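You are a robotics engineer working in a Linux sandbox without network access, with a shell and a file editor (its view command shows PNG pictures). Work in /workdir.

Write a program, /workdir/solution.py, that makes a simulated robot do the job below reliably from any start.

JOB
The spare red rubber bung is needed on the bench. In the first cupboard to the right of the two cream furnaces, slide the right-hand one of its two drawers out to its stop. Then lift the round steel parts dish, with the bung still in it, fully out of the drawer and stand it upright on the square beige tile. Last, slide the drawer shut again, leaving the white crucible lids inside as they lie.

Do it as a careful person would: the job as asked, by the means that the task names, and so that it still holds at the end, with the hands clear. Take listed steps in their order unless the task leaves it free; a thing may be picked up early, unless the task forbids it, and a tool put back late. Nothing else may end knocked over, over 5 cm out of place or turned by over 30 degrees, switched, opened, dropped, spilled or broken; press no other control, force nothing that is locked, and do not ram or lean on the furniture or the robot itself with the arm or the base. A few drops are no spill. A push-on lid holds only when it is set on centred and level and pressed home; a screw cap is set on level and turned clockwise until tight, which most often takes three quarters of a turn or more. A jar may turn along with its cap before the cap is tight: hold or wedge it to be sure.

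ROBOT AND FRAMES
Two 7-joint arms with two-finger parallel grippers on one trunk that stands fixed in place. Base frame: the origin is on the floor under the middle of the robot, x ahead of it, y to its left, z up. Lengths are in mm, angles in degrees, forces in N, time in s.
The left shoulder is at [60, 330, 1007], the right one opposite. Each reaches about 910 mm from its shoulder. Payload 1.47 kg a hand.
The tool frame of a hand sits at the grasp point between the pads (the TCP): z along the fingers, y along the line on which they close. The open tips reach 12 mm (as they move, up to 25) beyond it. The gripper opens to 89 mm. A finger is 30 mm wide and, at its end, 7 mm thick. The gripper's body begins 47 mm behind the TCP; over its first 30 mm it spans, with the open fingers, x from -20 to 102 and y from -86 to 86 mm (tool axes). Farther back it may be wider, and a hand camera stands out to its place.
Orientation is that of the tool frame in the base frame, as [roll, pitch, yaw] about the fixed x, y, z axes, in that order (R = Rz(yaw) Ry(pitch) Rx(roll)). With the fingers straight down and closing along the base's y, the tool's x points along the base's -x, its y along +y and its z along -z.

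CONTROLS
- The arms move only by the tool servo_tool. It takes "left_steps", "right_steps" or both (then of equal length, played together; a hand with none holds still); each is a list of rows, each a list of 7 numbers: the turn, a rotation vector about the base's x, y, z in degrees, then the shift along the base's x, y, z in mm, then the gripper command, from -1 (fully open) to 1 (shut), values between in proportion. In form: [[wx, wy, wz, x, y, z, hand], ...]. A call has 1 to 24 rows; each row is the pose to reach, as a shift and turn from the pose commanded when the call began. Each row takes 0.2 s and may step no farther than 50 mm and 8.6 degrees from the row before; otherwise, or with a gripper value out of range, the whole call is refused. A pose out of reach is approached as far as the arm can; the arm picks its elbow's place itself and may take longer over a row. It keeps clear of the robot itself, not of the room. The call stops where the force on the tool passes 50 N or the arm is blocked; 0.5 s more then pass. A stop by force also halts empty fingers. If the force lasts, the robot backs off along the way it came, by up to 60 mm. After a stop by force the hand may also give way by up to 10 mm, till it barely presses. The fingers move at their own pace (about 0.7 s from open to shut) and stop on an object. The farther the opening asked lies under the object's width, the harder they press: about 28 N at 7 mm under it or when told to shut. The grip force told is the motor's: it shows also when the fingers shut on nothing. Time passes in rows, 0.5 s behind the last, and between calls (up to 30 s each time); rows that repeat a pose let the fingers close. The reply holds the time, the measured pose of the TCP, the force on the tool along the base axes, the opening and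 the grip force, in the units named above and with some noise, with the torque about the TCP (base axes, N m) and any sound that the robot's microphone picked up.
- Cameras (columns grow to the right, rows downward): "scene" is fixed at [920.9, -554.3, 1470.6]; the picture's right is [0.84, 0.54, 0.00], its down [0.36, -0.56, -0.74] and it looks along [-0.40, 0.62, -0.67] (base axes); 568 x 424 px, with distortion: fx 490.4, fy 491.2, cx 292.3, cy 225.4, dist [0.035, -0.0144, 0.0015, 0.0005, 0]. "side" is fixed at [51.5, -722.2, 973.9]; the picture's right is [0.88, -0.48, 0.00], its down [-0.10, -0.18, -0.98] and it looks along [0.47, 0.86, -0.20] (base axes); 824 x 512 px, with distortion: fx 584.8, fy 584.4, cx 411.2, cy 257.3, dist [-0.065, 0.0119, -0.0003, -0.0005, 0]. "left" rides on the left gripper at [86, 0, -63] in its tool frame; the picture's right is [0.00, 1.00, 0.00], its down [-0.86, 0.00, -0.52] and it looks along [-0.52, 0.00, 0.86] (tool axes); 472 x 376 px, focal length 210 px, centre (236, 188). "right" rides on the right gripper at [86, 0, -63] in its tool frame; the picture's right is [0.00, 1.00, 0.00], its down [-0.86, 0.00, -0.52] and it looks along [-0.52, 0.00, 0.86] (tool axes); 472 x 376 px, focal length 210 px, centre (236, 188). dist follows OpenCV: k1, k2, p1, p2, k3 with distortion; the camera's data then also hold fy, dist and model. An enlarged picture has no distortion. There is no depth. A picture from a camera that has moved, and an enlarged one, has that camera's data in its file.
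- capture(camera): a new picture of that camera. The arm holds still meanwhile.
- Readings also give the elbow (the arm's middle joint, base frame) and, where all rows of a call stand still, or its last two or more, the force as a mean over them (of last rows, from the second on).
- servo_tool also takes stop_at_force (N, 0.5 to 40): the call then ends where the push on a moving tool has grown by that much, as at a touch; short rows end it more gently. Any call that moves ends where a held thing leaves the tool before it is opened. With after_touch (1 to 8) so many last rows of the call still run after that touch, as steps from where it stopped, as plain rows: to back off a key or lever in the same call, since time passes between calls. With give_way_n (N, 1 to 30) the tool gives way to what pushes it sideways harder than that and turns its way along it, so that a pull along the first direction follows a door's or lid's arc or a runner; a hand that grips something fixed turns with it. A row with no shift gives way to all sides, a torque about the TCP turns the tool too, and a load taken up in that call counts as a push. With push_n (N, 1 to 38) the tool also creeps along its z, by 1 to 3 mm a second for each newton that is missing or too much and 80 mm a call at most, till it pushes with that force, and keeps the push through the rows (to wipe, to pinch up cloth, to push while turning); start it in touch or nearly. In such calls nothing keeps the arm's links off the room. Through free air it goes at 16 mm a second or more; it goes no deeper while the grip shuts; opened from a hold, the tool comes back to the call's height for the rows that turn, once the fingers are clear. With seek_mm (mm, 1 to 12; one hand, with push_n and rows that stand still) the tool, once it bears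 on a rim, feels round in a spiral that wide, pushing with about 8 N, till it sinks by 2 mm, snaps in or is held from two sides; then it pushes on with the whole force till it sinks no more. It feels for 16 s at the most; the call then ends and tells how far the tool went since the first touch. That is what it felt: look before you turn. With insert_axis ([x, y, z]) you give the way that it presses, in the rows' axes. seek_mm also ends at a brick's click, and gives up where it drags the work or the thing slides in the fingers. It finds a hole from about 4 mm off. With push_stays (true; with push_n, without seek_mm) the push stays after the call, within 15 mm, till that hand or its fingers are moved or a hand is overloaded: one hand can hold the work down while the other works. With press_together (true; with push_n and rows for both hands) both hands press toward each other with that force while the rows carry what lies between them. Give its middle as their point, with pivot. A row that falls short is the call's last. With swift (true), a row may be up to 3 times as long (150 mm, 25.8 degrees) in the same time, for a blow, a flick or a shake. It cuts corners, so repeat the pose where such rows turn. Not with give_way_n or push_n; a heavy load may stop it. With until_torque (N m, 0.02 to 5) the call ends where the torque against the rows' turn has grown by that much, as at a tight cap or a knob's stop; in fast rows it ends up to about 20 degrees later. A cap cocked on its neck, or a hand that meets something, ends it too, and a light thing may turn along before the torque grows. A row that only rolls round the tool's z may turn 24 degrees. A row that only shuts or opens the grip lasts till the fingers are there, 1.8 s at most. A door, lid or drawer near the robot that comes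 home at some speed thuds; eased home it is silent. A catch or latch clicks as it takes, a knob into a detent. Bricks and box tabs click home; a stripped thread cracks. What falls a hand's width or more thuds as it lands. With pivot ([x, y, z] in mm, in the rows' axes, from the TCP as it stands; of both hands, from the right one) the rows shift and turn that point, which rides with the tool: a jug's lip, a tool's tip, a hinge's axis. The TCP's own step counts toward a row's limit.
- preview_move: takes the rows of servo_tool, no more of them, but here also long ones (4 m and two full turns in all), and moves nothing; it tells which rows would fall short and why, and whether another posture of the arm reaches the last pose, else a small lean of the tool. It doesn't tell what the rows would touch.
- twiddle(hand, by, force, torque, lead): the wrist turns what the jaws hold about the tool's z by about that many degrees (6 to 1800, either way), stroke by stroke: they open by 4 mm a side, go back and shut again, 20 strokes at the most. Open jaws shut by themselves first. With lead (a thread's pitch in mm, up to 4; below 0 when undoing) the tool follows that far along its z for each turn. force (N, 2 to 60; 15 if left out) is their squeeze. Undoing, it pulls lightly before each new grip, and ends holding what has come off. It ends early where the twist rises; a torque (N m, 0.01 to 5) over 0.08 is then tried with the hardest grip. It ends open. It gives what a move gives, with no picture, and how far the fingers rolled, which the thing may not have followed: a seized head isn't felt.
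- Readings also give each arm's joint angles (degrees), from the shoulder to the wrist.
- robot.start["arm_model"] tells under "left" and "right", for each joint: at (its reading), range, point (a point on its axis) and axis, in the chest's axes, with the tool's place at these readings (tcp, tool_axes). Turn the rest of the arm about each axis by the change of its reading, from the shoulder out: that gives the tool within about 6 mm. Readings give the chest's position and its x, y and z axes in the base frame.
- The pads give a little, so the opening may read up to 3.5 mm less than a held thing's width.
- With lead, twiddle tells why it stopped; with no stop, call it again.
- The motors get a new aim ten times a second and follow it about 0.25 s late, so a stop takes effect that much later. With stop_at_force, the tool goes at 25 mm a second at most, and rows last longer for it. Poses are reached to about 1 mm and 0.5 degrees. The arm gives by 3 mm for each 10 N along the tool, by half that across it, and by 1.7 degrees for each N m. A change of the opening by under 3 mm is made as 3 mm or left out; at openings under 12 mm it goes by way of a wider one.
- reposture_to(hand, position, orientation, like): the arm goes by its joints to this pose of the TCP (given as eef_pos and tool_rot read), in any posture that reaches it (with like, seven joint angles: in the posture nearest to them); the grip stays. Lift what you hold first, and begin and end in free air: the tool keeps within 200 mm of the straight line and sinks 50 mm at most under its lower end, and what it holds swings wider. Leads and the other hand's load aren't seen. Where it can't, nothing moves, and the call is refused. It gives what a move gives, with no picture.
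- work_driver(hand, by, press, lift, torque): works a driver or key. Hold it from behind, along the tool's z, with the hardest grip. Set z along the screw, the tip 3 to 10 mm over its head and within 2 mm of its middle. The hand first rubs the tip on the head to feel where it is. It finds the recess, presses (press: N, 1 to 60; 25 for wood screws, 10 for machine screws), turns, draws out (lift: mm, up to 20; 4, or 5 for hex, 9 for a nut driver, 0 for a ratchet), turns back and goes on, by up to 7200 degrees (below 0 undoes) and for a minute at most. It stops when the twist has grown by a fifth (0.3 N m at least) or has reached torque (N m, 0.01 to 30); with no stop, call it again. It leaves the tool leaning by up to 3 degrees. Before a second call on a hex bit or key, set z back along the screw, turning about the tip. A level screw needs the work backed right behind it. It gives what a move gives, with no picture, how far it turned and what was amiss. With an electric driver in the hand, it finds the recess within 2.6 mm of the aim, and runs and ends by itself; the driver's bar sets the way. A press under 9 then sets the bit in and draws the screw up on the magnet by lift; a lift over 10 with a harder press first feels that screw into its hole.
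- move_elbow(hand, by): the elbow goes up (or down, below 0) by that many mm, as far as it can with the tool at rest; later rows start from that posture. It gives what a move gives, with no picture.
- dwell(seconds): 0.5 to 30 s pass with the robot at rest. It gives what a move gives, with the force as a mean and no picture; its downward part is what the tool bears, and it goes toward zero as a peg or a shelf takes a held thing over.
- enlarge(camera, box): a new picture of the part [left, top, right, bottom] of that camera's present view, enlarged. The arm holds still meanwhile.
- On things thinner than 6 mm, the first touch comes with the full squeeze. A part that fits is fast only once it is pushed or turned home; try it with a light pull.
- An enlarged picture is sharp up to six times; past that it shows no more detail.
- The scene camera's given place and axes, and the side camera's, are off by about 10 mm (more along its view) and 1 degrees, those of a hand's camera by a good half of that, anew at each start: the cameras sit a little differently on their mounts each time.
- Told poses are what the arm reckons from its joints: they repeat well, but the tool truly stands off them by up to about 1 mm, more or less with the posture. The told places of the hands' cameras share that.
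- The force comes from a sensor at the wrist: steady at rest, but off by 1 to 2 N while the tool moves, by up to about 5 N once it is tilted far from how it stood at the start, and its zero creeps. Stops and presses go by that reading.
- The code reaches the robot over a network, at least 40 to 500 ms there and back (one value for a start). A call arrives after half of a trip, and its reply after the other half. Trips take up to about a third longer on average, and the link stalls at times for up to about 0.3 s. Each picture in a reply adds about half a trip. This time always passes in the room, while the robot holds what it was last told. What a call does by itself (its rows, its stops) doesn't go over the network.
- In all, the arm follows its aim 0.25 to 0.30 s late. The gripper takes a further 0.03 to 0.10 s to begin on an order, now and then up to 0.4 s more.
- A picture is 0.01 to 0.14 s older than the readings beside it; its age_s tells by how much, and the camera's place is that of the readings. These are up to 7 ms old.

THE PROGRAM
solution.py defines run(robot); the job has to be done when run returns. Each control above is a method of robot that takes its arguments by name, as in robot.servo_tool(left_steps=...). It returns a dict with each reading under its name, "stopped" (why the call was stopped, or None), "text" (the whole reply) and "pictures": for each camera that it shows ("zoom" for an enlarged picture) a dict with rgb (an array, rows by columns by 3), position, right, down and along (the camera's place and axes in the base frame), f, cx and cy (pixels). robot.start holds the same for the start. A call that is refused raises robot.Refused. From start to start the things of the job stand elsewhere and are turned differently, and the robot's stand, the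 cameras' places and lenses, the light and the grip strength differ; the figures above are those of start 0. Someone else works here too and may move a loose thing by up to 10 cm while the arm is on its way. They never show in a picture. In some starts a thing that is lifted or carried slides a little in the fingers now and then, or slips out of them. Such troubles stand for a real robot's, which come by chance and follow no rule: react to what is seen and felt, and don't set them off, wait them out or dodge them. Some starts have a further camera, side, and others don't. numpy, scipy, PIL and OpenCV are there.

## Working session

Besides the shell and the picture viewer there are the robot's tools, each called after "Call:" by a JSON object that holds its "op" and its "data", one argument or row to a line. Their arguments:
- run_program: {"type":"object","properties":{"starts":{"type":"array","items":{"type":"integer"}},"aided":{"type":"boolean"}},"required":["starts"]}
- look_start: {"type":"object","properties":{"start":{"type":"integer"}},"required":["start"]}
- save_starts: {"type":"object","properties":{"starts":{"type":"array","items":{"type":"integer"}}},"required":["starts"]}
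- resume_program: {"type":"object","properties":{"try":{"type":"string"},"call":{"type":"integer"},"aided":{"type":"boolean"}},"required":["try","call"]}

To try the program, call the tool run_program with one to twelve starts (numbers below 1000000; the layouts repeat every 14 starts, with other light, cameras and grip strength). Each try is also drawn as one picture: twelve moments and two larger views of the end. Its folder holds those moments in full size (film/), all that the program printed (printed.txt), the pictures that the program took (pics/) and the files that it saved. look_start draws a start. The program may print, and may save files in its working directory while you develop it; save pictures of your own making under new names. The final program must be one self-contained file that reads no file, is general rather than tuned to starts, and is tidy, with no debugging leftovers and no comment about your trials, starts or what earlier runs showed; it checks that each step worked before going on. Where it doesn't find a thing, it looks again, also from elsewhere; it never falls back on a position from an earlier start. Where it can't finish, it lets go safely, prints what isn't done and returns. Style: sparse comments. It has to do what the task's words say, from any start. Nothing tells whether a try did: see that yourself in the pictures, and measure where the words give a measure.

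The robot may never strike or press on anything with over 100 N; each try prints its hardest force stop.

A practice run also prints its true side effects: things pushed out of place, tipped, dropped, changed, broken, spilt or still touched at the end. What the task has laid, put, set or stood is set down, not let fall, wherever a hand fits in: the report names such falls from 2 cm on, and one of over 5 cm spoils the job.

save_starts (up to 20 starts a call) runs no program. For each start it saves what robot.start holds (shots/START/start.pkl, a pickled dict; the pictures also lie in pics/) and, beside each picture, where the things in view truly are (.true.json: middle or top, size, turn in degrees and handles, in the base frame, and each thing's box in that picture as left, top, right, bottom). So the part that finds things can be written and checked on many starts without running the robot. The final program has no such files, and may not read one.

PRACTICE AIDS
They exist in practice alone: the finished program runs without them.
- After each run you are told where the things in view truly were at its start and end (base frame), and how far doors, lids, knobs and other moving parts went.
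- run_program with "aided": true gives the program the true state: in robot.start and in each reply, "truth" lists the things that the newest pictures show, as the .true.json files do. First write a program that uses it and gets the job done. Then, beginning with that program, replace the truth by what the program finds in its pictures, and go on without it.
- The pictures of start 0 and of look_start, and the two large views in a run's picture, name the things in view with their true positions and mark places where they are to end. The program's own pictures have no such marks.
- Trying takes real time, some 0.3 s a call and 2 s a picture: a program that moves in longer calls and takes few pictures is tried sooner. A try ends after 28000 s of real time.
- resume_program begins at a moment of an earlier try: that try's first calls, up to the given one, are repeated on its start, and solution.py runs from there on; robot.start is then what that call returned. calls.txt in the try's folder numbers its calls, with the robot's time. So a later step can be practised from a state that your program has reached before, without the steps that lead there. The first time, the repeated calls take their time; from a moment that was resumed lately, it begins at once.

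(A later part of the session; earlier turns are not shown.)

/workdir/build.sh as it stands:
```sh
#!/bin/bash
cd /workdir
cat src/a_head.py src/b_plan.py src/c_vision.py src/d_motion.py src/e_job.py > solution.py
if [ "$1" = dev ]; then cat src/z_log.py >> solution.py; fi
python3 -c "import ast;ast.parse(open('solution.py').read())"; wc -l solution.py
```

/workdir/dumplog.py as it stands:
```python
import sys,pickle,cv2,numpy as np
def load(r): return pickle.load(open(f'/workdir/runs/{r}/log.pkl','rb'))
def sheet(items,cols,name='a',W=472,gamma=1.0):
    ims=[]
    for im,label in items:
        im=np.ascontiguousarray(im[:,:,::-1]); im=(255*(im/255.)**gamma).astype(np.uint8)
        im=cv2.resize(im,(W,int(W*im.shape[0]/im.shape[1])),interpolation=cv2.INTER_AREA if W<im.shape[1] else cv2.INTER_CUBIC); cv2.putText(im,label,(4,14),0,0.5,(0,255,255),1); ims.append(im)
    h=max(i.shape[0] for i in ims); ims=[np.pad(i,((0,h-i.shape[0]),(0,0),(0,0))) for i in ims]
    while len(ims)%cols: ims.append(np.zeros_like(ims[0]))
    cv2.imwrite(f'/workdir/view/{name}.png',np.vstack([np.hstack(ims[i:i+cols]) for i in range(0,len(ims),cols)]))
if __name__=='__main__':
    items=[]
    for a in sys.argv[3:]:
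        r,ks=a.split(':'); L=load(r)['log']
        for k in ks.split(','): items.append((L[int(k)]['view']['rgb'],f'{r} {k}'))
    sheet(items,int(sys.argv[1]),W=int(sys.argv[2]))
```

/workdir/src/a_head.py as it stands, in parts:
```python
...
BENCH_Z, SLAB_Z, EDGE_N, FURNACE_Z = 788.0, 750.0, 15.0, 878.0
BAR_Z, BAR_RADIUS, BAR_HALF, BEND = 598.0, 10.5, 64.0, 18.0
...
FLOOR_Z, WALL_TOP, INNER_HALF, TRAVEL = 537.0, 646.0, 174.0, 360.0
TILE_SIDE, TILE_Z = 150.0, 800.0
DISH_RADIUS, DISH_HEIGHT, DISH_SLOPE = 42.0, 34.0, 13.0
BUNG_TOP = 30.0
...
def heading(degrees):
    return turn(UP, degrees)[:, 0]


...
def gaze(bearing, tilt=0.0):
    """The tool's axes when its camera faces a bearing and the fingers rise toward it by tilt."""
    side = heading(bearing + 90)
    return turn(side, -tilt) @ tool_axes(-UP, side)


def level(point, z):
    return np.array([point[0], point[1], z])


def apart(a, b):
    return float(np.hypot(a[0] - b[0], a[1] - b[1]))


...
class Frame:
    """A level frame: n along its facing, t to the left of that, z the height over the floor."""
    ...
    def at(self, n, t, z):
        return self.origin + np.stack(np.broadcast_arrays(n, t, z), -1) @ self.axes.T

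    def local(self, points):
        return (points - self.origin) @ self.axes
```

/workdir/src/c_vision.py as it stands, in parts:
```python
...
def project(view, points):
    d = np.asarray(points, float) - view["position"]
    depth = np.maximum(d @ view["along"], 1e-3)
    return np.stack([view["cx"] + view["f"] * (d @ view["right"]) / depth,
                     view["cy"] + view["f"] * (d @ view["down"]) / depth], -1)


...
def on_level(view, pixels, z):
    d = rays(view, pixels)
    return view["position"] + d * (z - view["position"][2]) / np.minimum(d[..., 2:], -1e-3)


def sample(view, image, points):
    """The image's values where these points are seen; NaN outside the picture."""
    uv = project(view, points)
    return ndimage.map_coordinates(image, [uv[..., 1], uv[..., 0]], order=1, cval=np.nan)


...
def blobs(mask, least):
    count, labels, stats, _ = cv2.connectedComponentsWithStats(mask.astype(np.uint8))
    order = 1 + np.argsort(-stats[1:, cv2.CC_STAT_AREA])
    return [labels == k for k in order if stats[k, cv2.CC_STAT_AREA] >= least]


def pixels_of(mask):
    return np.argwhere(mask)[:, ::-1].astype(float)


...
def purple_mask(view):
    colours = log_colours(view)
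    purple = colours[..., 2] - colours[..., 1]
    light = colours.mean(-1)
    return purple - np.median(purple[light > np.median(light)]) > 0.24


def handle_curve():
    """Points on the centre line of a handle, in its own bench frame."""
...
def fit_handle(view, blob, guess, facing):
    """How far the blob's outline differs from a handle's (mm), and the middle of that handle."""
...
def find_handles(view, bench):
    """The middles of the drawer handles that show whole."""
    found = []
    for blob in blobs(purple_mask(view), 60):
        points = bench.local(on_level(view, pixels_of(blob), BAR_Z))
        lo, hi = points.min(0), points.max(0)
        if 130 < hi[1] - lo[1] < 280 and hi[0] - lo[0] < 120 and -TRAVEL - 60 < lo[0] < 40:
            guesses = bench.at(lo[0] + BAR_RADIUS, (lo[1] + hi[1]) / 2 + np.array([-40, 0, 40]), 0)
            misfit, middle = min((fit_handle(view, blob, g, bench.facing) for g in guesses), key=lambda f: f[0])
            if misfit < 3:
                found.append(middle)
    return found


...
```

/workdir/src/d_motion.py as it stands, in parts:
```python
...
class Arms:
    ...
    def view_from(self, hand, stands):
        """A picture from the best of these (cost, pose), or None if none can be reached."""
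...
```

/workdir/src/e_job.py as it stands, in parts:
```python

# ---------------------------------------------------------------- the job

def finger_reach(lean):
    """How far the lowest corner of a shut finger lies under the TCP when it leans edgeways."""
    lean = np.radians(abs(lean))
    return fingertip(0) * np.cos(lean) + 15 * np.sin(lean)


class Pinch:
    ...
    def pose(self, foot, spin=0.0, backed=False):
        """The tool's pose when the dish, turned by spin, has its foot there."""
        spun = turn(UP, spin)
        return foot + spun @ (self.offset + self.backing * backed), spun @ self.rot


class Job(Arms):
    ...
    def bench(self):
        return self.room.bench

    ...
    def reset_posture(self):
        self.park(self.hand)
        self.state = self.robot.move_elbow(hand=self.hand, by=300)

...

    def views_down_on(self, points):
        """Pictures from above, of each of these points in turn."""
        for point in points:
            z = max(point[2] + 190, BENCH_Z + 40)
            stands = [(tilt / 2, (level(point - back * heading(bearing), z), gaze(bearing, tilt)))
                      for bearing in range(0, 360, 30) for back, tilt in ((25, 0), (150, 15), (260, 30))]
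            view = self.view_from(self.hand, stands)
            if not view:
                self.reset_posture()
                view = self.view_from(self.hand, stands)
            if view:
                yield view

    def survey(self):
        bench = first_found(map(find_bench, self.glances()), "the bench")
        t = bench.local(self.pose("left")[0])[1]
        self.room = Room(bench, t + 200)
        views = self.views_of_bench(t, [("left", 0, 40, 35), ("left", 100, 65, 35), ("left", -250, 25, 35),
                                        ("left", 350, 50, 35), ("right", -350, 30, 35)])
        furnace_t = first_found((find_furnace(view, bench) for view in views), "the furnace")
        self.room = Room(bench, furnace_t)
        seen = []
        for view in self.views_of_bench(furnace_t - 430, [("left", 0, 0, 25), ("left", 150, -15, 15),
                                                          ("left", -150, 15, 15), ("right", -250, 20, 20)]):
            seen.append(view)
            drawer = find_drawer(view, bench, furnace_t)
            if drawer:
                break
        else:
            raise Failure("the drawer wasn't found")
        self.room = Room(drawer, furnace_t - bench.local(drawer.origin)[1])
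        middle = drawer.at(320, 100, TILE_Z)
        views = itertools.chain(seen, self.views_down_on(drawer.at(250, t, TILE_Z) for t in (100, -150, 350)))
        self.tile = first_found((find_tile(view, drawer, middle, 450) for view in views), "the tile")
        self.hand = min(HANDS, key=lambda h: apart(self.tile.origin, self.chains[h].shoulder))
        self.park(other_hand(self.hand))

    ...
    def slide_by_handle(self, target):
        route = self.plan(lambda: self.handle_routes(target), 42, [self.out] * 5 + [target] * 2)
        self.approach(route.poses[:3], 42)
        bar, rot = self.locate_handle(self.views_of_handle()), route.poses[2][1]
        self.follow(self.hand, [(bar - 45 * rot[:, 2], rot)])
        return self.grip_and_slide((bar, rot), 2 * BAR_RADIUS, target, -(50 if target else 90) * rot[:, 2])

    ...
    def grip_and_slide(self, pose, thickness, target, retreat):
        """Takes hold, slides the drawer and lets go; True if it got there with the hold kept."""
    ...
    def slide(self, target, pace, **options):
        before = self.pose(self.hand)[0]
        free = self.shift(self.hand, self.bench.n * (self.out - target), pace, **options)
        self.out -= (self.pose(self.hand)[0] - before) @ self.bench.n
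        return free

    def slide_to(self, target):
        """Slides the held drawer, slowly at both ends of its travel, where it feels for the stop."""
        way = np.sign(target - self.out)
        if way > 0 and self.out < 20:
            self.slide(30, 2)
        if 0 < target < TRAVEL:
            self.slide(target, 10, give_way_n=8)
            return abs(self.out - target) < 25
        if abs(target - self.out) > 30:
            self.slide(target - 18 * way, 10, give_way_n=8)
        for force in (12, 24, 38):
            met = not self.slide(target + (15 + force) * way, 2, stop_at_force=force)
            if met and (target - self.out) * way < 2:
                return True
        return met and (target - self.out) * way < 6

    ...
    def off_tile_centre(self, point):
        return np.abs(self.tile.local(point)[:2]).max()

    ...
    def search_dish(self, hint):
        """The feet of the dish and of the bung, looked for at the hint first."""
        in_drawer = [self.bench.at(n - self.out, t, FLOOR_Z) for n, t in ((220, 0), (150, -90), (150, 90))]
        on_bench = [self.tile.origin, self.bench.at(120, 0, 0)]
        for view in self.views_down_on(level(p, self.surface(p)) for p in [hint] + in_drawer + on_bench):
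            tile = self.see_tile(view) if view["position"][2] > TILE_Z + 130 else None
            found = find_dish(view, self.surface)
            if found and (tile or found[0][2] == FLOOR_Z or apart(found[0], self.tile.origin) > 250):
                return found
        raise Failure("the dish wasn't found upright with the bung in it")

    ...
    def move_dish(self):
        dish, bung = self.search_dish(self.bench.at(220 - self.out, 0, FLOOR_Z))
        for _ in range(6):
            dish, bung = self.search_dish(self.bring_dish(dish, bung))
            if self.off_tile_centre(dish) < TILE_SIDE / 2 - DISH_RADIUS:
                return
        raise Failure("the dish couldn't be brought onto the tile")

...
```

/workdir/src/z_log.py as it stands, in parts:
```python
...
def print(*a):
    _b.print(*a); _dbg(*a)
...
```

```bash
cd /workdir && echo ===104; cat runs/009_start104/debug.txt | cut -c1-190
```

```text
===104
    SEE find_bench Frame([ 494.3 -485.7] -44.5)
  PLAN left view_from 72 -> 42 gap 246 margin 42 q [  40.   23.   15.   77.  -36.   60. -120.] 
  1.9 l 5  [554.5, -139.0, 1099.0] F [0.0, -0.6, -0.3] w 88.8 0.0 q [  39   23   15   77  -36   61 -120]   
  PIC 0 ['view_from', 'views_of_bench', '<genexpr>'] lens [-3.6  1.  11.7] 0.65 
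    SEE find_furnace 612.00
  PLAN left view_from 72 -> 26 gap 121 margin 26 q [  43.   32.   28.   73.  -28.   56. -149.] 
  4.5 l 7  [408.7, -287.7, 1040.9] F [-0.1, -0.1, 0.6] w 88.8 0.0 q [  43   32   29   73  -28   56 -148]   
  PIC 1 ['view_from', 'views_of_bench', 'survey'] lens [-3.6  1.  11.7] 0.65 
    SEE find_handles ([ 483.4 -472.6  598. ], [ 757.2 -194.1  598. ])
    SEE find_drawer Frame([ 483.4 -472.6] -44.5)
    SEE find_tile Frame([ 671.2 -537.1] 28.0)
  PLAN left park 126 -> 64 gap 120 margin 27 q [  -3.  -30.   -9.  129.   -5.   80. -115.] 
  10.7 l 21  [378.3, 415.6, 1059.8] F [0.0, -0.1, 0.1] w 88.8 0.0 q [  -1  -30  -11  129   -5   80 -115]   
  PLAN right plan 120 -> 11 gap 23 margin 45 q [  1.  55.  26. 123. -71.  79.  61.] 
  14.1 r 13  [361.6, -560.1, 1070.0] F [0.2, 0.1, 0.0] w 88.8 0.0 q [-37 -19   0 119   0  80  43]   
  17.7 r 15  [453.7, -361.3, 799.8] F [-0.1, -0.2, 0.9] w 41.6 0.1 q [ -7  28  30 126 -61  82  36]   
  20.1 r 5  [489.1, -397.8, 647.1] F [0.1, -0.1, 0.6] w 41.6 0.1 q [ -4  54  19 112 -75  76  44]   
  PIC 2 ['views_of_handle', 'first_found', 'locate_handle'] lens [1.4 2.  4.3] 0.80 
    SEE find_handles ([ 492.9 -473.2  598. ], [ 393.7 -527.3  598. ])
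  21.7 r 2  [495.7, -436.5, 622.6] F [0.2, -0.8, 0.5] w 41.6 0.1 q [ -6  57  16 109 -79  72  44]   
  24.2 r 9 {'stop': 6} [493.1, -470.5, 598.5] F [-1.4, 2.3, 1.9] w 41.6 0.1 q [ -9  61  14 108 -84  70  45]   
  25.0 r 1 {'stop': 6} [492.6, -472.9, 597.1] F [-1.2, 2.4, 2.1] w 41.9 0.0 q [ -9  61  13 108 -84  70  44]   
  26.2 r 1  [492.1, -475.5, 596.4] F [-2.2, -0.3, 0.7] w 21.4 27.9 q [ -9  61  13 108 -84  70  44]   
  30.0 r 16  [473.2, -457.1, 596.4] F [1.3, -4.6, 0.5] w 21.4 27.4 q [ -8  60  14 111 -83  70  48]   
  33.4 r 14 {'give': 8} [378.7, -362.6, 596.2] F [2.0, -4.2, 0.5] w 21.4 27.8 q [  0  58  20 123 -76  74  62]   
  35.1 r 1  [378.3, -361.9, 596.6] F [-2.0, 1.0, 0.8] w 41.9 0.1 q [  1  58  20 123 -76  74  62]   
  37.1 r 3  [378.6, -318.3, 623.5] F [0.2, -0.3, 0.7] w 41.9 0.0 q [  4  55  24 122 -69  78  59]   
  PLAN right plan 180 -> 17 gap 48 margin 24 q [  3.   3.  25. 157.  -3.  21. -15.] 
  39.6 r 8  [378.4, -318.1, 900.5] F [-0.1, -0.7, 0.7] w 41.9 0.1 q [ -6   3  39 137 -44  87  26]   
  41.8 r 8  [500.0, -311.1, 900.3] F [-0.3, -0.3, 0.0] w 47.9 0.1 q [-15  -1  18 129   0  52 -43]   
  43.6 r 6  [499.5, -310.9, 712.5] F [0.0, -0.2, 0.1] w 47.9 0.1 q [-14  26  14 134 -16  22 -31]   
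  45.6 r 7 {'stop': 6} [499.4, -311.4, 678.4] F [0.1, 0.0, 0.3] w 47.9 0.1 q [-11  31  11 133 -19  17 -29]   
  46.9 r 1  [497.3, -309.8, 678.0] F [-2.5, 2.5, 1.5] w 15.8 28.3 q [-11  31  11 133 -18  17 -29]   
  51.3 r 19 {'give': 8} [371.7, -185.3, 677.9] F [3.5, -1.6, 0.0] w 15.8 28.1 q [ 16  22   4 152 -21   5  -4]   
  55.4 r 24 {'stop': 12} [351.9, -165.4, 677.9] F [0.9, -0.3, 0.0] w 15.8 28.4 q [ 22  22   3 154 -21   4   1] the force on the tool changed   
  56.7 r 1  [350.9, -166.1, 678.0] F [0.1, -0.2, -0.1] w 47.5 0.0 q [ 20  22   4 154 -21   4   0]   
  58.2 r 4  [350.3, -166.0, 758.1] F [0.2, -0.1, -0.4] w 47.9 0.0 q [  8   2  22 157  -2  20 -15]   
  PLAN right view_from 108 -> 73 gap 103 margin 25 q [ -8.  -8.   4. 152.   1.  36. -35.] 
  59.4 r 2  [351.2, -165.8, 800.8] F [0.1, 0.0, 0.2] w 47.9 0.0 q [  8  -7  22 156   6  30 -20]   
  61.3 r 6  [410.2, -360.0, 827.0] F [-0.2, 0.1, 0.0] w 88.8 0.1 q [ -8  -8   3 152   0  36 -35]   
  PIC 3 ['view_from', 'views_down_on', 'search_dish'] lens [1.4 2.  4.3] 0.80 
    SEE fit_rim [ 254.5 -359.6  537. ]
    SEE find_dish ([ 254.5 -359.6  537. ], [ 254.7 -358.6  537. ])
  PLAN right dish_routes 324 -> 13 gap 44 margin 16 q [  3. -30. -16. 159.  -6.  63. -76.] 0
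  PLAN right plan 91 -> 55 gap 44 margin 16 q [ -5.  37. -25.  92.  34.  53.   3.] 0
  63.0 r 1  [410.3, -359.0, 860.5] F [0.2, 0.4, -0.1] w 88.8 0.0 q [ -8 -13   3 150   0  43 -35]   
  64.8 r 6  [298.0, -375.9, 859.2] F [0.0, -0.1, -0.1] w 20.1 0.1 q [ -4 -26  -8 159  -2  60 -80]   
  67.2 r 8  [299.2, -375.8, 606.4] F [0.0, -0.3, -0.1] w 20.1 0.0 q [-10  36   3 155  19   2 -97]   
  PIC 4 ['take_dish', 'bring_dish', 'move_dish'] lens [1.4 2.  4.3] 0.80 
    SEE fit_rim [ 257.3 -357.6  537. ]
  68.1 r 1  [301.4, -373.0, 606.7] F [0.0, -0.1, -0.4] w 20.1 0.1 q [-11  36   3 155  19   2 -97]   
  70.5 r 9 {'stop': 4} [293.3, -371.3, 572.5] F [0.0, -0.2, -0.4] w 20.1 0.0 q [-12  44   5 152  18  -3 -97]   
  71.5 r 1  [293.3, -370.7, 573.8] F [0.1, 1.0, 4.6] w 7.3 27.4 q [-12  44   4 151  18  -2 -97]   
  72.7 r 3  [293.3, -371.0, 592.5] F [0.0, -0.3, -0.6] w 6.9 28.4 q [-12  39   4 154  18   0 -96]   
  75.5 r 10  [293.1, -371.2, 871.0] F [0.2, -0.4, -0.8] w 5.6 27.0 q [ -2 -28  -9 158  -2  64 -79]   
  79.6 r 16  [642.7, -561.8, 871.1] F [0.2, 0.4, -0.4] w 5.3 26.9 q [ -9  33 -20  91  28  55   8]   
  PIC 5 ['aim_at_tile', 'bring_dish', 'move_dish'] lens [1.4 2.  4.3] 0.80 
    SEE find_tile Frame([ 684.9 -545.7] 28.0)
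  PLAN right aim_at_tile 7 -> 7 gap 60 margin 69 q [ -2.  34. -25.  98.  31.  43.  36.] 
  81.5 r 5  [646.1, -554.5, 870.2] F [-0.7, 0.4, -0.4] w 5.3 26.8 q [ -1  31 -26  97  28  46  38]   
  85.4 r 24 {'stop': 3} [646.5, -554.3, 842.9] F [0.0, 0.2, 0.4] w 5.3 26.9 q [ -2  34 -25  98  30  43  36] the force on the tool changed   
  87.1 r 11 {'stop': 5} [646.5, -554.2, 841.8] F [0.6, 0.3, 1.6] w 5.3 26.2 q [ -2  34 -24  98  31  43  36] the force on the tool changed   
  88.9 r 10 {'stop': 8} [647.2, -553.7, 840.3] F [0.4, 1.1, 2.4] w 5.3 26.1 q [ -2  34 -24  98  31  43  36] the force on the tool changed   
  90.3 r 1  [646.3, -553.8, 839.0] F [0.1, 0.1, 0.2] w 20.1 0.0 q [ -2  34 -24  98  31  43  36]   
  91.9 r 5  [638.4, -555.0, 872.5] F [0.0, 0.2, 0.0] w 20.1 0.0 q [ -1  30 -26  99  28  46  38]   
  93.1 r 2  [638.3, -556.0, 912.3] F [-0.3, -0.1, 0.0] w 20.1 0.1 q [ -1  27 -27  96  26  51  40]   
  PLAN right view_from 108 -> 39 gap 129 margin 31 q [ -4.  45. -34.  53.  24.  87.  89.] 
  95.2 r 6  [673.4, -567.7, 989.7] F [-0.2, -0.2, 0.1] w 88.8 0.0 q [ -4  45 -34  53  23  87  89]   
  PIC 6 ['view_from', 'views_down_on', 'search_dish'] lens [1.4 2.  4.3] 0.80 
    SEE find_tile Frame([ 686.6 -544.8] 28.0)
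    SEE fit_rim [ 684.7 -547.7  800. ]
    SEE find_dish ([ 684.7 -547.7  800. ], [ 682.7 -548.1  800. ])
  PLAN right plan 180 -> 16 gap 48 margin 24 q [ 16.  17. -13. 135.   8.  28. -49.] 
  100.6 r 21  [353.3, -167.1, 900.5] F [-0.2, -0.1, -0.1] w 47.5 0.1 q [ 42 -22 -12 150  -6  52 -11]   
  102.4 r 6  [353.3, -167.5, 712.3] F [0.3, -0.3, 0.0] w 47.5 0.0 q [ 40  13  -9 156  12  12 -26]   
  104.4 r 7 {'stop': 6} [353.2, -167.5, 678.7] F [0.0, 0.0, -0.1] w 47.5 0.1 q [ 35  22  -3 154  16   5 -28]   
  105.6 r 1  [352.3, -166.6, 678.6] F [-1.5, 2.3, 0.0] w 15.8 27.5 q [ 35  22  -3 154  16   5 -28]   
  110.5 r 21 {'give': 8} [497.0, -310.2, 678.5] F [-3.4, 1.6, 1.7] w 15.8 27.8 q [  9  31  -5 133  10  17 -50]   
  111.7 r 1  [499.4, -311.3, 678.2] F [-0.1, -0.2, 0.2] w 47.5 0.1 q [  9  31  -5 133  10  16 -50]   
  113.1 r 4  [498.5, -311.8, 758.5] F [0.0, -0.3, 0.2] w 47.9 0.1 q [ 11  17  -8 135   6  28 -47]   
  PLAN right plan 120 -> 39 gap 24 margin 34 q [  14.   55.   -5.  110.  -64.   58. -141.] 
  114.3 r 2  [498.4, -311.5, 799.9] F [0.1, 0.1, -0.3] w 47.9 0.0 q [ 12  11  -9 135   3  34 -45]   
  119.2 r 21  [349.0, -249.5, 799.9] F [0.1, -0.2, 0.4] w 41.9 0.0 q [  28   21   15  133  -40   81 -138]   
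  120.8 r 5  [384.2, -285.0, 646.7] F [-0.1, 0.1, 1.1] w 41.9 0.0 q [  26   48    7  122  -53   68 -129]   
  PIC 7 ['views_of_handle', 'first_found', 'locate_handle'] lens [1.4 2.  4.3] 0.80 
    SEE find_handles ([ 383.8 -363.   598. ])
  122.0 r 2  [386.1, -325.0, 622.7] F [-0.1, 0.0, 0.6] w 41.9 0.1 q [  23   51    4  123  -58   63 -128]   
  124.9 r 10 {'stop': 6} [382.9, -359.9, 598.6] F [-1.4, 0.5, 0.2] w 41.6 0.0 q [  22   54    0  124  -62   58 -125] the force on the tool changed   
  126.5 r 5  [389.7, -284.9, 648.4] F [-0.1, -0.3, 0.5] w 41.6 0.1 q [  26   48    7  121  -52   68 -130]   
  PIC 8 ['views_of_handle', 'first_found', 'locate_handle'] lens [1.4 2.  4.3] 0.80 
    SEE find_handles ([ 384.4 -363.1  598. ])
  PLAN right plan 120 -> 32 gap 24 margin 33 q [  15.   55.   -6.  110.  -64.   58. -141.] 
  128.6 r 5  [389.2, -285.6, 800.0] F [0.0, -0.3, 0.6] w 41.6 0.0 q [  23   21   11  131  -45   79 -142]   
  129.6 r 2  [352.9, -254.3, 799.7] F [0.0, -0.2, 0.3] w 41.6 0.0 q [  27   21   15  133  -41   81 -138]   
  132.1 r 5  [388.8, -288.1, 647.7] F [0.1, -0.2, 0.4] w 41.9 0.1 q [  26   48    6  122  -53   67 -130]   
  PIC 9 ['views_of_handle', 'first_found', 'locate_handle'] lens [1.4 2.  4.3] 0.80 
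    SEE find_handles ([ 384.3 -362.9  598. ])
  133.2 r 2  [387.2, -325.1, 622.4] F [-0.2, -0.2, 0.5] w 41.9 0.0 q [  24   51    3  123  -57   62 -127]   
  135.8 r 10 {'stop': 6} [383.7, -361.2, 598.0] F [-2.0, 2.6, 2.5] w 41.9 0.1 q [  22   54    0  124  -62   58 -125]   
  136.8 r 1  [384.2, -362.8, 597.5] F [-1.3, 1.6, 0.6] w 21.4 28.3 q [  22   54    0  123  -62   58 -125]   
  140.2 r 14 {'give': 8} [480.8, -459.2, 597.5] F [-2.5, 1.9, 0.4] w 21.4 27.7 q [  13   59   -8  111  -68   54 -138]   
  143.5 r 23 {'stop': 12} [493.7, -471.9, 597.4] F [-1.3, -0.6, 0.4] w 21.4 28.2 q [  11   60   -8  108  -68   54 -140] the force on the tool changed   
  144.5 r 1  [494.5, -470.9, 598.0] F [-0.8, 1.2, -0.3] w 41.9 0.0 q [  11   60   -8  108  -68   54 -140]   
  146.9 r 5  [501.0, -396.7, 646.7] F [0.0, -0.1, 0.6] w 41.9 0.0 q [  16   52   -3  110  -61   62 -142]   
  PIC 10 ['views_of_handle', 'first_found', 'locate_handle'] lens [1.4 2.  4.3] 0.80 
    SEE find_handles ([ 494.4 -472.7  598. ])
The dish stands on the tile with the bung in it, and the drawer is shut.
```

```bash
cd /workdir && python3 - <<'E'
from dev import *
items=[]
for r,k in (('009_start99',6),('009_start99',11),('009_start102',6),('009_start104',2)):
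    e=load(r)['log'][k]; im=e['view']['rgb']; items.append((im,f'{r} {k}'))
for r,k,c in (('009_start99',6,[937,293,833]),('009_start99',11,[937,293,833])):
    e=load(r)['log'][k]; v=e['v']; uv=project(v,np.array(c,float)).astype(int)
    im=v['rgb'][max(0,uv[1]-47):uv[1]+47,uv[0]-59:uv[0]+59]
    items.append((im,f'{r} {k} crop'))
    print(v['position'],uv)
sheet(items,2,W=472)
E
```

```text
[ 605.7  108.1 1005.2] [233 204]
[ 508.7   -7.1 1021.6] [254 280]
```

View /workdir/view/a.png

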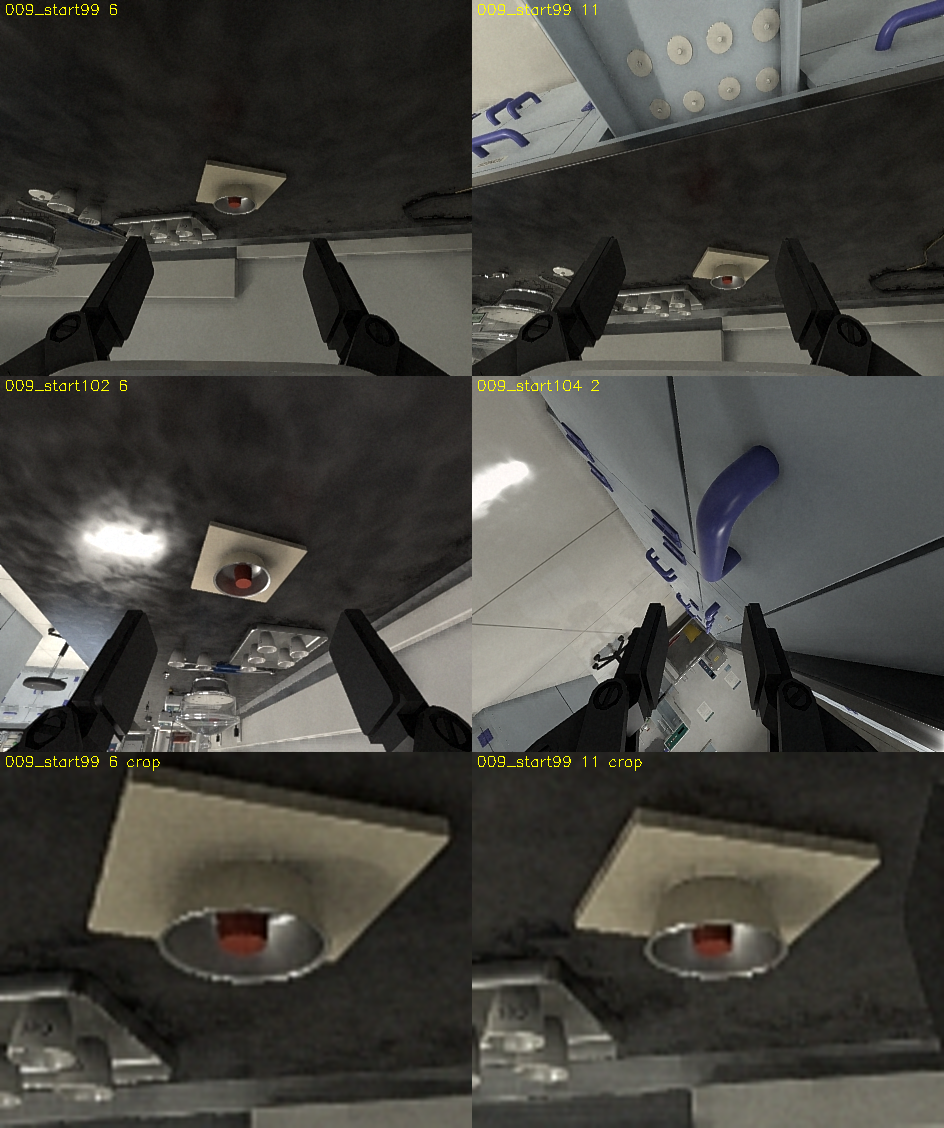

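```bash
cd /workdir && grep -c thud runs/009_*/debug.txt; grep -h "None" runs/009_*/debug.txt | sort | uniq -c; python3 - <<'E'
p='src/c_vision.py'; s=open(p).read()
s=s.replace('''            if misfit < 3:
                found.append(middle)
''','''            covered = sample(view, blob * 1.0, Frame(middle, bench.facing).at(*handle_curve().T)) > 0.5
            if misfit < 3 and covered.mean() > 0.8:
                found.append(middle)
''')
open(p,'w').write(s)

p='src/e_job.py'; s=open(p).read()
old=s[s.index("    def views_down_on(self, points):"):s.index("    def survey(self):")]
new='''    def views_down_on(self, points):
        """Pictures from above, of each of these points in turn, each from a new place."""
        been = []
        for point in points:
            z = max(point[2] + 190, BENCH_Z + 40)
            stands = [(cost, (level(point - back * heading(bearing), z), gaze(bearing, tilt)))
                      for bearing in range(0, 360, 30) for cost, back, tilt in DOWNWARD_LOOKS]
            stands = [(cost + 30 * sum(apart(pose[0], place) < 70 for place in been), pose) for cost, pose in stands]
            view = self.view_from(self.hand, stands)
            if not view:
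                self.reset_posture()
                view = self.view_from(self.hand, stands)
            if view:
                been.append(self.pose(self.hand)[0])
                yield view

'''
s=s.replace(old,new)
s=s.replace('''# ---------------------------------------------------------------- the job

''','''# ---------------------------------------------------------------- the job

DOWNWARD_LOOKS = [  # cost, how far the TCP stands short of the point, tilt
    (0, 25, 0), (3, -20, -25), (6, -90, -45), (10, -160, -45), (14, 150, 15), (40, 260, 30)]


''')
s=s.replace("for p in [hint] + in_drawer + on_bench)","for p in [hint, hint] + in_drawer + on_bench)")
s=s.replace("return self.grip_and_slide((bar, rot), 2 * BAR_RADIUS, target, -(50 if target else 90) * rot[:, 2])",
"retreat = -(50 if target else 90) * rot[:, 2]\n        return self.grip_and_slide((bar - 4 * rot[:, 2], rot), 2 * BAR_RADIUS, target, retreat)")
s=s.replace("if self.off_tile_centre(dish) < TILE_SIDE / 2 - DISH_RADIUS:","if self.off_tile_centre(dish) < TILE_SIDE / 2 - DISH_FOOT - 4:")
open(p,'w').write(s)
p='src/a_head.py'; s=open(p).read()
s=s.replace("DISH_RADIUS, DISH_HEIGHT, DISH_SLOPE = 42.0, 34.0, 13.0","DISH_RADIUS, DISH_FOOT, DISH_HEIGHT, DISH_SLOPE = 42.0, 34.0, 34.0, 13.0")
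open(p,'w').write(s)
E
python3 - <<'E'
from dev import *
import glob,os
for r in sorted(glob.glob('runs/00[89]_*')):
  r=os.path.basename(r); L=load(r)['log']; out=[]
  for k,e in enumerate(L):
    if not (e['who'][0]=='views_of_handle' or e['who'][2]=='survey'): continue
    v=e['v']; bench=Frame(*e['bench']); o=[]
    for blob in blobs(purple_mask(v), 60):
        points = bench.local(on_level(v, pixels_of(blob), BAR_Z)); lo, hi = points.min(0), points.max(0)
        if 130 < hi[1] - lo[1] < 280 and hi[0] - lo[0] < 120 and -TRAVEL - 60 < lo[0] < 40:
            guesses = bench.at(lo[0] + BAR_RADIUS, (lo[1] + hi[1]) / 2 + np.array([-40, 0, 40]), 0)
            misfit, middle = min((fit_handle(v, blob, g, bench.facing) for g in guesses), key=lambda f: f[0])
            cov=(sample(v, blob * 1.0, Frame(middle, bench.facing).at(*handle_curve().T)) > 0.5).mean()
            o.append('(%.0f %.0f m%.1f c%.2f)'%(*bench.local(middle)[:2],misfit,cov))
    print(r[4:],k,*o)
E
```

```text
runs/009_start100/debug.txt:1
runs/009_start102/debug.txt:1
runs/009_start103/debug.txt:0
runs/009_start104/debug.txt:0
runs/009_start105/debug.txt:1
runs/009_start106/debug.txt:1
runs/009_start107/debug.txt:1
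runs/009_start108/debug.txt:0
runs/009_start109/debug.txt:0
runs/009_start111/debug.txt:0
runs/009_start98/debug.txt:1
runs/009_start99/debug.txt:0
      6     SEE find_dish None
      3     SEE fit_rim None
start0 1 (-1 -35 m1.0 c1.00) (5 -429 m1.2 c1.00)
start0 2 (2 2 m0.6 c0.97)
start0 7 (-157 -1 m0.5 c1.00)
start0 8 (-1 -0 m0.5 c1.00) (-9 400 m2.1 c0.40)
start12 1 (1 53 m0.9 c1.00) (7 448 m1.3 c1.00)
start12 2 (4 7 m0.7 c1.00)
start12 7 (-154 -0 m0.8 c1.00) (-177 292 m4.6 c0.00)
start12 8 (-0 -0 m0.7 c1.00)
start3 1 (9 2 m0.9 c1.00) (11 395 m1.5 c1.00)
start3 2 (4 8 m0.5 c0.98)
start3 7 (-155 1 m1.0 c1.00)
start3 8 (-154 0 m0.9 c1.00)
start3 9 (1 -0 m0.9 c1.00)
start3 10 (2 0 m0.8 c1.00) (15 404 m2.9 c0.95)
start6 1 (-1 428 m0.8 c1.00) (-99 -383 m8.2 c0.43) (8 29 m0.9 c1.00) (19 -469 m2.2 c1.00)
start6 2 (-6 -2 m1.0 c1.00)
start6 7 (-156 -1 m0.4 c1.00)
start6 8 (-0 -1 m0.8 c0.97)
start100 1 (6 -445 m0.6 c1.00) (11 -50 m0.9 c1.00) (17 449 m2.0 c0.72)
start100 2 (2 5 m0.4 c0.98)
start100 7 (-157 0 m0.5 c0.98) (-192 196 m4.3 c0.07)
start100 8 (-1 -0 m0.5 c0.98) (-4 404 m1.5 c0.34)
start102 1 (-13 -28 m1.3 c1.00) (-1 -420 m1.6 c1.00)
start102 2 (11 -4 m0.6 c0.97)
start102 7 (-157 -4 m0.6 c0.98)
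start102 8 (-2 -4 m0.7 c0.97) (-4 368 m1.5 c0.66)
start103 1 (-5 56 m0.9 c1.00) (-4 449 m1.2 c1.00)
start103 2 (5 2 m0.6 c1.00) (13 391 m2.1 c0.97)
start103 7 (-156 1 m0.6 c1.00) (-173 236 m4.0 c0.00)
start103 8 (1 -0 m0.5 c1.00) (8 390 m2.0 c0.97) (-44 272 m3.1 c0.00)
start104 1 (-17 2 m1.0 c1.00) (-17 392 m1.5 c1.00)
start104 2 (7 6 m0.8 c1.00) (-26 -102 m2.4 c0.00)
start104 7 (-155 2 m0.5 c0.98)
start104 8 (-155 2 m0.5 c0.98)
start104 9 (-155 3 m0.5 c1.00)
start104 10 (1 1 m0.4 c0.97)
start105 1 (3 -448 m1.3 c1.00) (7 -52 m0.8 c1.00)
start105 2 (-1 9 m0.5 c0.98) (-4 419 m1.1 c0.36) (-39 217 m4.6 c0.14)
start105 7 (-157 1 m0.5 c0.98) (-188 190 m4.7 c0.03)
start105 8 (-0 -0 m0.5 c0.98) (-2 411 m1.4 c0.57)
start106 1 (-5 -31 m1.5 c1.00) (10 -425 m1.8 c1.00)
start106 2 (-3 -2 m0.7 c0.97) (-16 383 m2.1 c0.33)
start106 7 (-157 1 m0.7 c0.98)
start106 8 (-1 0 m0.7 c0.97) (-13 384 m3.1 c0.53)
start107 1 (1 -440 m1.3 c1.00) (7 -45 m0.8 c1.00)
start107 2 (-0 0 m0.5 c0.98) (-3 411 m1.4 c0.41)
start107 7 (-158 -0 m0.5 c0.98)
start107 8 (-0 0 m0.5 c0.98) (6 408 m1.2 c0.60)
start108 1 (25 -345 m0.9 c1.00) (25 49 m1.0 c1.00)
start108 2 (2 5 m0.5 c0.97)
start108 7 (-156 1 m0.4 c1.00)
start108 8 (-0 -0 m0.4 c0.98) (3 387 m2.0 c0.81)
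start109 1 (0 419 m1.4 c1.00) (7 24 m0.9 c1.00)
start109 2 (-3 2 m0.6 c1.00) (-2 407 m1.4 c0.97) (-60 335 m3.9 c0.00)
start109 7 (-155 -0 m0.5 c1.00) (-186 278 m4.6 c0.00)
start109 8 (0 0 m0.5 c1.00) (2 408 m1.3 c0.97) (-59 334 m3.8 c0.00)
start111 1 (-9 445 m1.4 c1.00) (-9 52 m0.8 c1.00)
start111 2 (3 5 m1.3 c1.00) (9 377 m3.9 c0.95)
start111 7 (-156 2 m0.9 c1.00) (-173 224 m3.8 c0.00)
start111 8 (0 -0 m1.0 c1.00) (6 372 m3.8 c0.93) (-44 265 m2.9 c0.00)
start98 1 (11 -40 m1.2 c1.00) (18 -436 m0.9 c1.00)
start98 2 (-4 11 m0.5 c0.97) (-43 201 m5.0 c0.19)
start98 7 (-156 -1 m0.5 c0.97) (-187 200 m4.5 c0.09)
start98 8 (-0 -0 m0.5 c0.97) (-5 411 m1.4 c0.48) (-59 273 m5.8 c0.09)
start99 1 (4 -25 m1.2 c1.00) (10 -421 m1.1 c1.00)
start99 2 (-1 -7 m0.6 c0.97)
```

```bash
cd /workdir && for s in 98 100 102 105 106 107 103 104 108 109 111; do echo == $s; tail -9 runs/009_start$s/debug.txt | grep -E "stop'|give|thud" | cut -c1-170; done; cat runs/009_start102/calls.txt | tail -8 | cut -c1-200
```

```text
== 98
  131.7 l 9 {'stop': 6} [538.5, -75.6, 598.0] F [-0.5, 0.0, 0.3] w 41.5 0.1 q [ 62  77 -14  65 -38  55  39]   
  136.9 l 14 {'give': 8} [636.1, 22.4, 597.5] F [-3.5, 2.1, 0.0] w 21.8 28.0 q [ 51  77 -18  69 -41  44  34]   
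  138.5 l 23 {'stop': 12} [647.7, 34.0, 597.6] F [4.0, 3.4, 0.3] w 21.8 27.6 q [ 50  77 -19  68 -41  44  33] the force on the tool changed  ['heard:thud'] ['heard: thud']
== 100
  128.0 l 9 {'stop': 6} [539.2, -78.0, 597.8] F [0.1, 0.1, -0.2] w 41.6 0.1 q [ 60  78 -10  63 -41  58  40]   
  132.7 l 14 {'give': 8} [634.8, 17.5, 597.9] F [-3.5, -2.3, 0.7] w 21.6 28.0 q [ 49  77 -14  67 -44  47  35]   
  134.3 l 24 {'stop': 12} [649.1, 31.9, 597.9] F [4.1, 0.7, 0.3] w 21.2 27.3 q [ 48  78 -15  66 -45  46  34] the force on the tool changed  ['heard:thud'] ['heard: thud']
== 102
  137.3 l 14 {'give': 8} [635.9, 19.0, 598.0] F [-5.3, -0.3, 3.2] w 21.5 28.0 q [ 53  78 -20  68 -38  45  32]   
  138.9 l 24 {'stop': 12} [649.7, 32.9, 597.7] F [3.3, 2.3, 0.2] w 21.2 27.7 q [ 51  78 -20  67 -38  44  31] the force on the tool changed  ['heard:thud'] ['heard: thud']
  141.9 l 21 {'stop': 24} [650.4, 33.5, 597.8] F [-0.7, 0.6, 1.1] w 21.5 28.6 q [ 51  78 -20  67 -38  43  31] the force on the tool changed   
== 105
  142.7 l 10 {'stop': 6} [537.6, -76.4, 598.0] F [-1.1, -0.2, 0.7] w 41.6 0.1 q [ 65  78 -19  65 -32  54  36]   
  147.8 l 14 {'give': 8} [634.0, 20.2, 597.1] F [-3.6, -2.2, 0.5] w 21.6 27.9 q [ 54  78 -22  69 -35  43  31]   
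  149.8 l 24 {'stop': 12} [648.2, 34.1, 597.1] F [2.6, -0.2, 0.4] w 21.2 27.6 q [ 53  78 -23  68 -35  42  30] the force on the tool changed  ['heard:thud'] ['heard: thud'
== 106
  126.0 l 10 {'stop': 6} [539.6, -77.5, 597.5] F [0.3, 1.1, 1.5] w 41.5 0.0 q [ 62  79 -15  63 -36  56  38]   
  130.8 l 14 {'give': 8} [634.0, 17.0, 597.4] F [-1.9, -2.2, 2.5] w 21.1 27.8 q [ 52  78 -19  67 -39  46  32]   
  132.6 l 24 {'stop': 12} [649.5, 32.4, 597.4] F [8.9, 2.1, 1.5] w 21.1 28.5 q [ 50  78 -19  66 -39  45  31] the force on the tool changed  ['heard:thud'] ['heard: thud']
== 107
  117.3 l 9 {'stop': 6} [537.3, -79.4, 598.5] F [0.0, -0.2, 0.6] w 41.6 0.2 q [ 58  77  -8  63 -44  59  41]   
  121.8 l 14 {'give': 8} [634.3, 16.3, 598.6] F [-3.5, -1.9, 1.4] w 21.6 27.7 q [ 48  76 -12  67 -47  48  36]   
  123.4 l 24 {'stop': 12} [649.0, 30.9, 598.7] F [5.6, 1.0, 0.6] w 21.6 27.9 q [ 46  77 -13  66 -48  47  35] the force on the tool changed  ['heard:thud'] ['heard: thud']
== 103
  118.3 l 10 {'stop': 6} [474.5, 63.1, 598.0] F [-2.8, 0.0, 1.3] w 41.4 0.0 q [ 62  56 -15 113 -85  35  54]   
  122.8 l 14 {'give': 8} [611.8, 63.3, 598.5] F [-3.7, 0.1, 4.5] w 21.5 27.2 q [ 48  66 -16  91 -80  32  35]   
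  124.8 l 24 {'stop': 12} [631.9, 63.6, 598.6] F [6.0, -1.7, 0.0] w 21.5 27.7 q [ 46  67 -15  87 -79  31  33] the force on the tool changed   
== 104
  135.8 r 10 {'stop': 6} [383.7, -361.2, 598.0] F [-2.0, 2.6, 2.5] w 41.9 0.1 q [  22   54    0  124  -62   58 -125]   
  140.2 r 14 {'give': 8} [480.8, -459.2, 597.5] F [-2.5, 1.9, 0.4] w 21.4 27.7 q [  13   59   -8  111  -68   54 -138]   
  143.5 r 23 {'stop': 12} [493.7, -471.9, 597.4] F [-1.3, -0.6, 0.4] w 21.4 28.2 q [  11   60   -8  108  -68   54 -140] the force on the tool changed   
== 108
  146.4 l 9 {'stop': 6} [468.6, -7.4, 598.1] F [-0.5, 0.6, 0.1] w 42.1 0.0 q [ 83  69 -33  97 -19  37  38]   
  151.9 l 14 {'give': 8} [564.6, 89.2, 598.1] F [-3.6, -1.9, 0.6] w 21.6 27.8 q [ 72  71 -37 100 -23  24  32]   
  154.1 l 24 {'stop': 12} [578.7, 103.1, 598.1] F [4.5, 1.0, 0.1] w 21.6 27.8 q [ 70  72 -38 100 -23  23  31] the force on the tool changed   
== 109
  138.0 l 10 {'stop': 6} [476.2, 14.6, 598.4] F [-2.3, -1.5, 0.1] w 42.0 0.1 q [ 90  70 -41 110 -38  16  26]   
  144.0 l 14 {'give': 8} [613.6, 16.1, 598.0] F [-2.5, 1.3, -1.5] w 21.6 28.3 q [ 69  77 -38  87 -36  20  13]   
  147.3 l 23 {'stop': 12} [631.8, 16.3, 597.9] F [-2.0, 2.4, -1.5] w 21.6 27.9 q [ 66  78 -37  83 -36  21  11] the force on the tool changed   
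== 111
  127.4 l 10 {'stop': 6} [523.7, 63.7, 598.1] F [-2.6, -0.3, 1.0] w 41.6 0.1 q [ 83  72 -43 110 -46  10  31]   
  132.2 l 14 {'give': 8} [661.1, 65.0, 598.1] F [-4.0, -0.4, 1.0] w 21.7 28.0 q [ 60  78 -37  84 -43  17  14]   
  134.3 l 24 {'stop': 12} [680.4, 65.2, 598.2] F [6.9, -1.4, 0.1] w 21.7 27.6 q [ 57  79 -36  80 -43  18  12] the force on the tool changed   
61 132.7 s servo_tool
62 133.8 s servo_tool
63 137.3 s servo_tool
64 138.9 s servo_tool
65 141.9 s servo_tool
66 143.2 s servo_tool
67 144.9 s servo_tool
68 145.1 s capture
```

```bash
cd /workdir && python3 - <<'E'
p='src/e_job.py'; s=open(p).read()
old=s[s.index("        if abs(target - self.out) > 30:"):s.index("        for force in (12, 24, 38):")]
new='''        if abs(target - self.out) > 35:
            self.slide(target - 24 * way, 10, give_way_n=8)
        self.slide(target - 2 * way, 1)
'''
s=s.replace(old,new)
s=s.replace('"""Slides the held drawer, slowly at both ends of its travel, where it feels for the stop."""','"""Slides the held drawer; at the ends of its travel it is eased on and the stop is felt for."""')
open(p,'w').write(s)
E
./build.sh dev
```

```text
1076 solution.py
```

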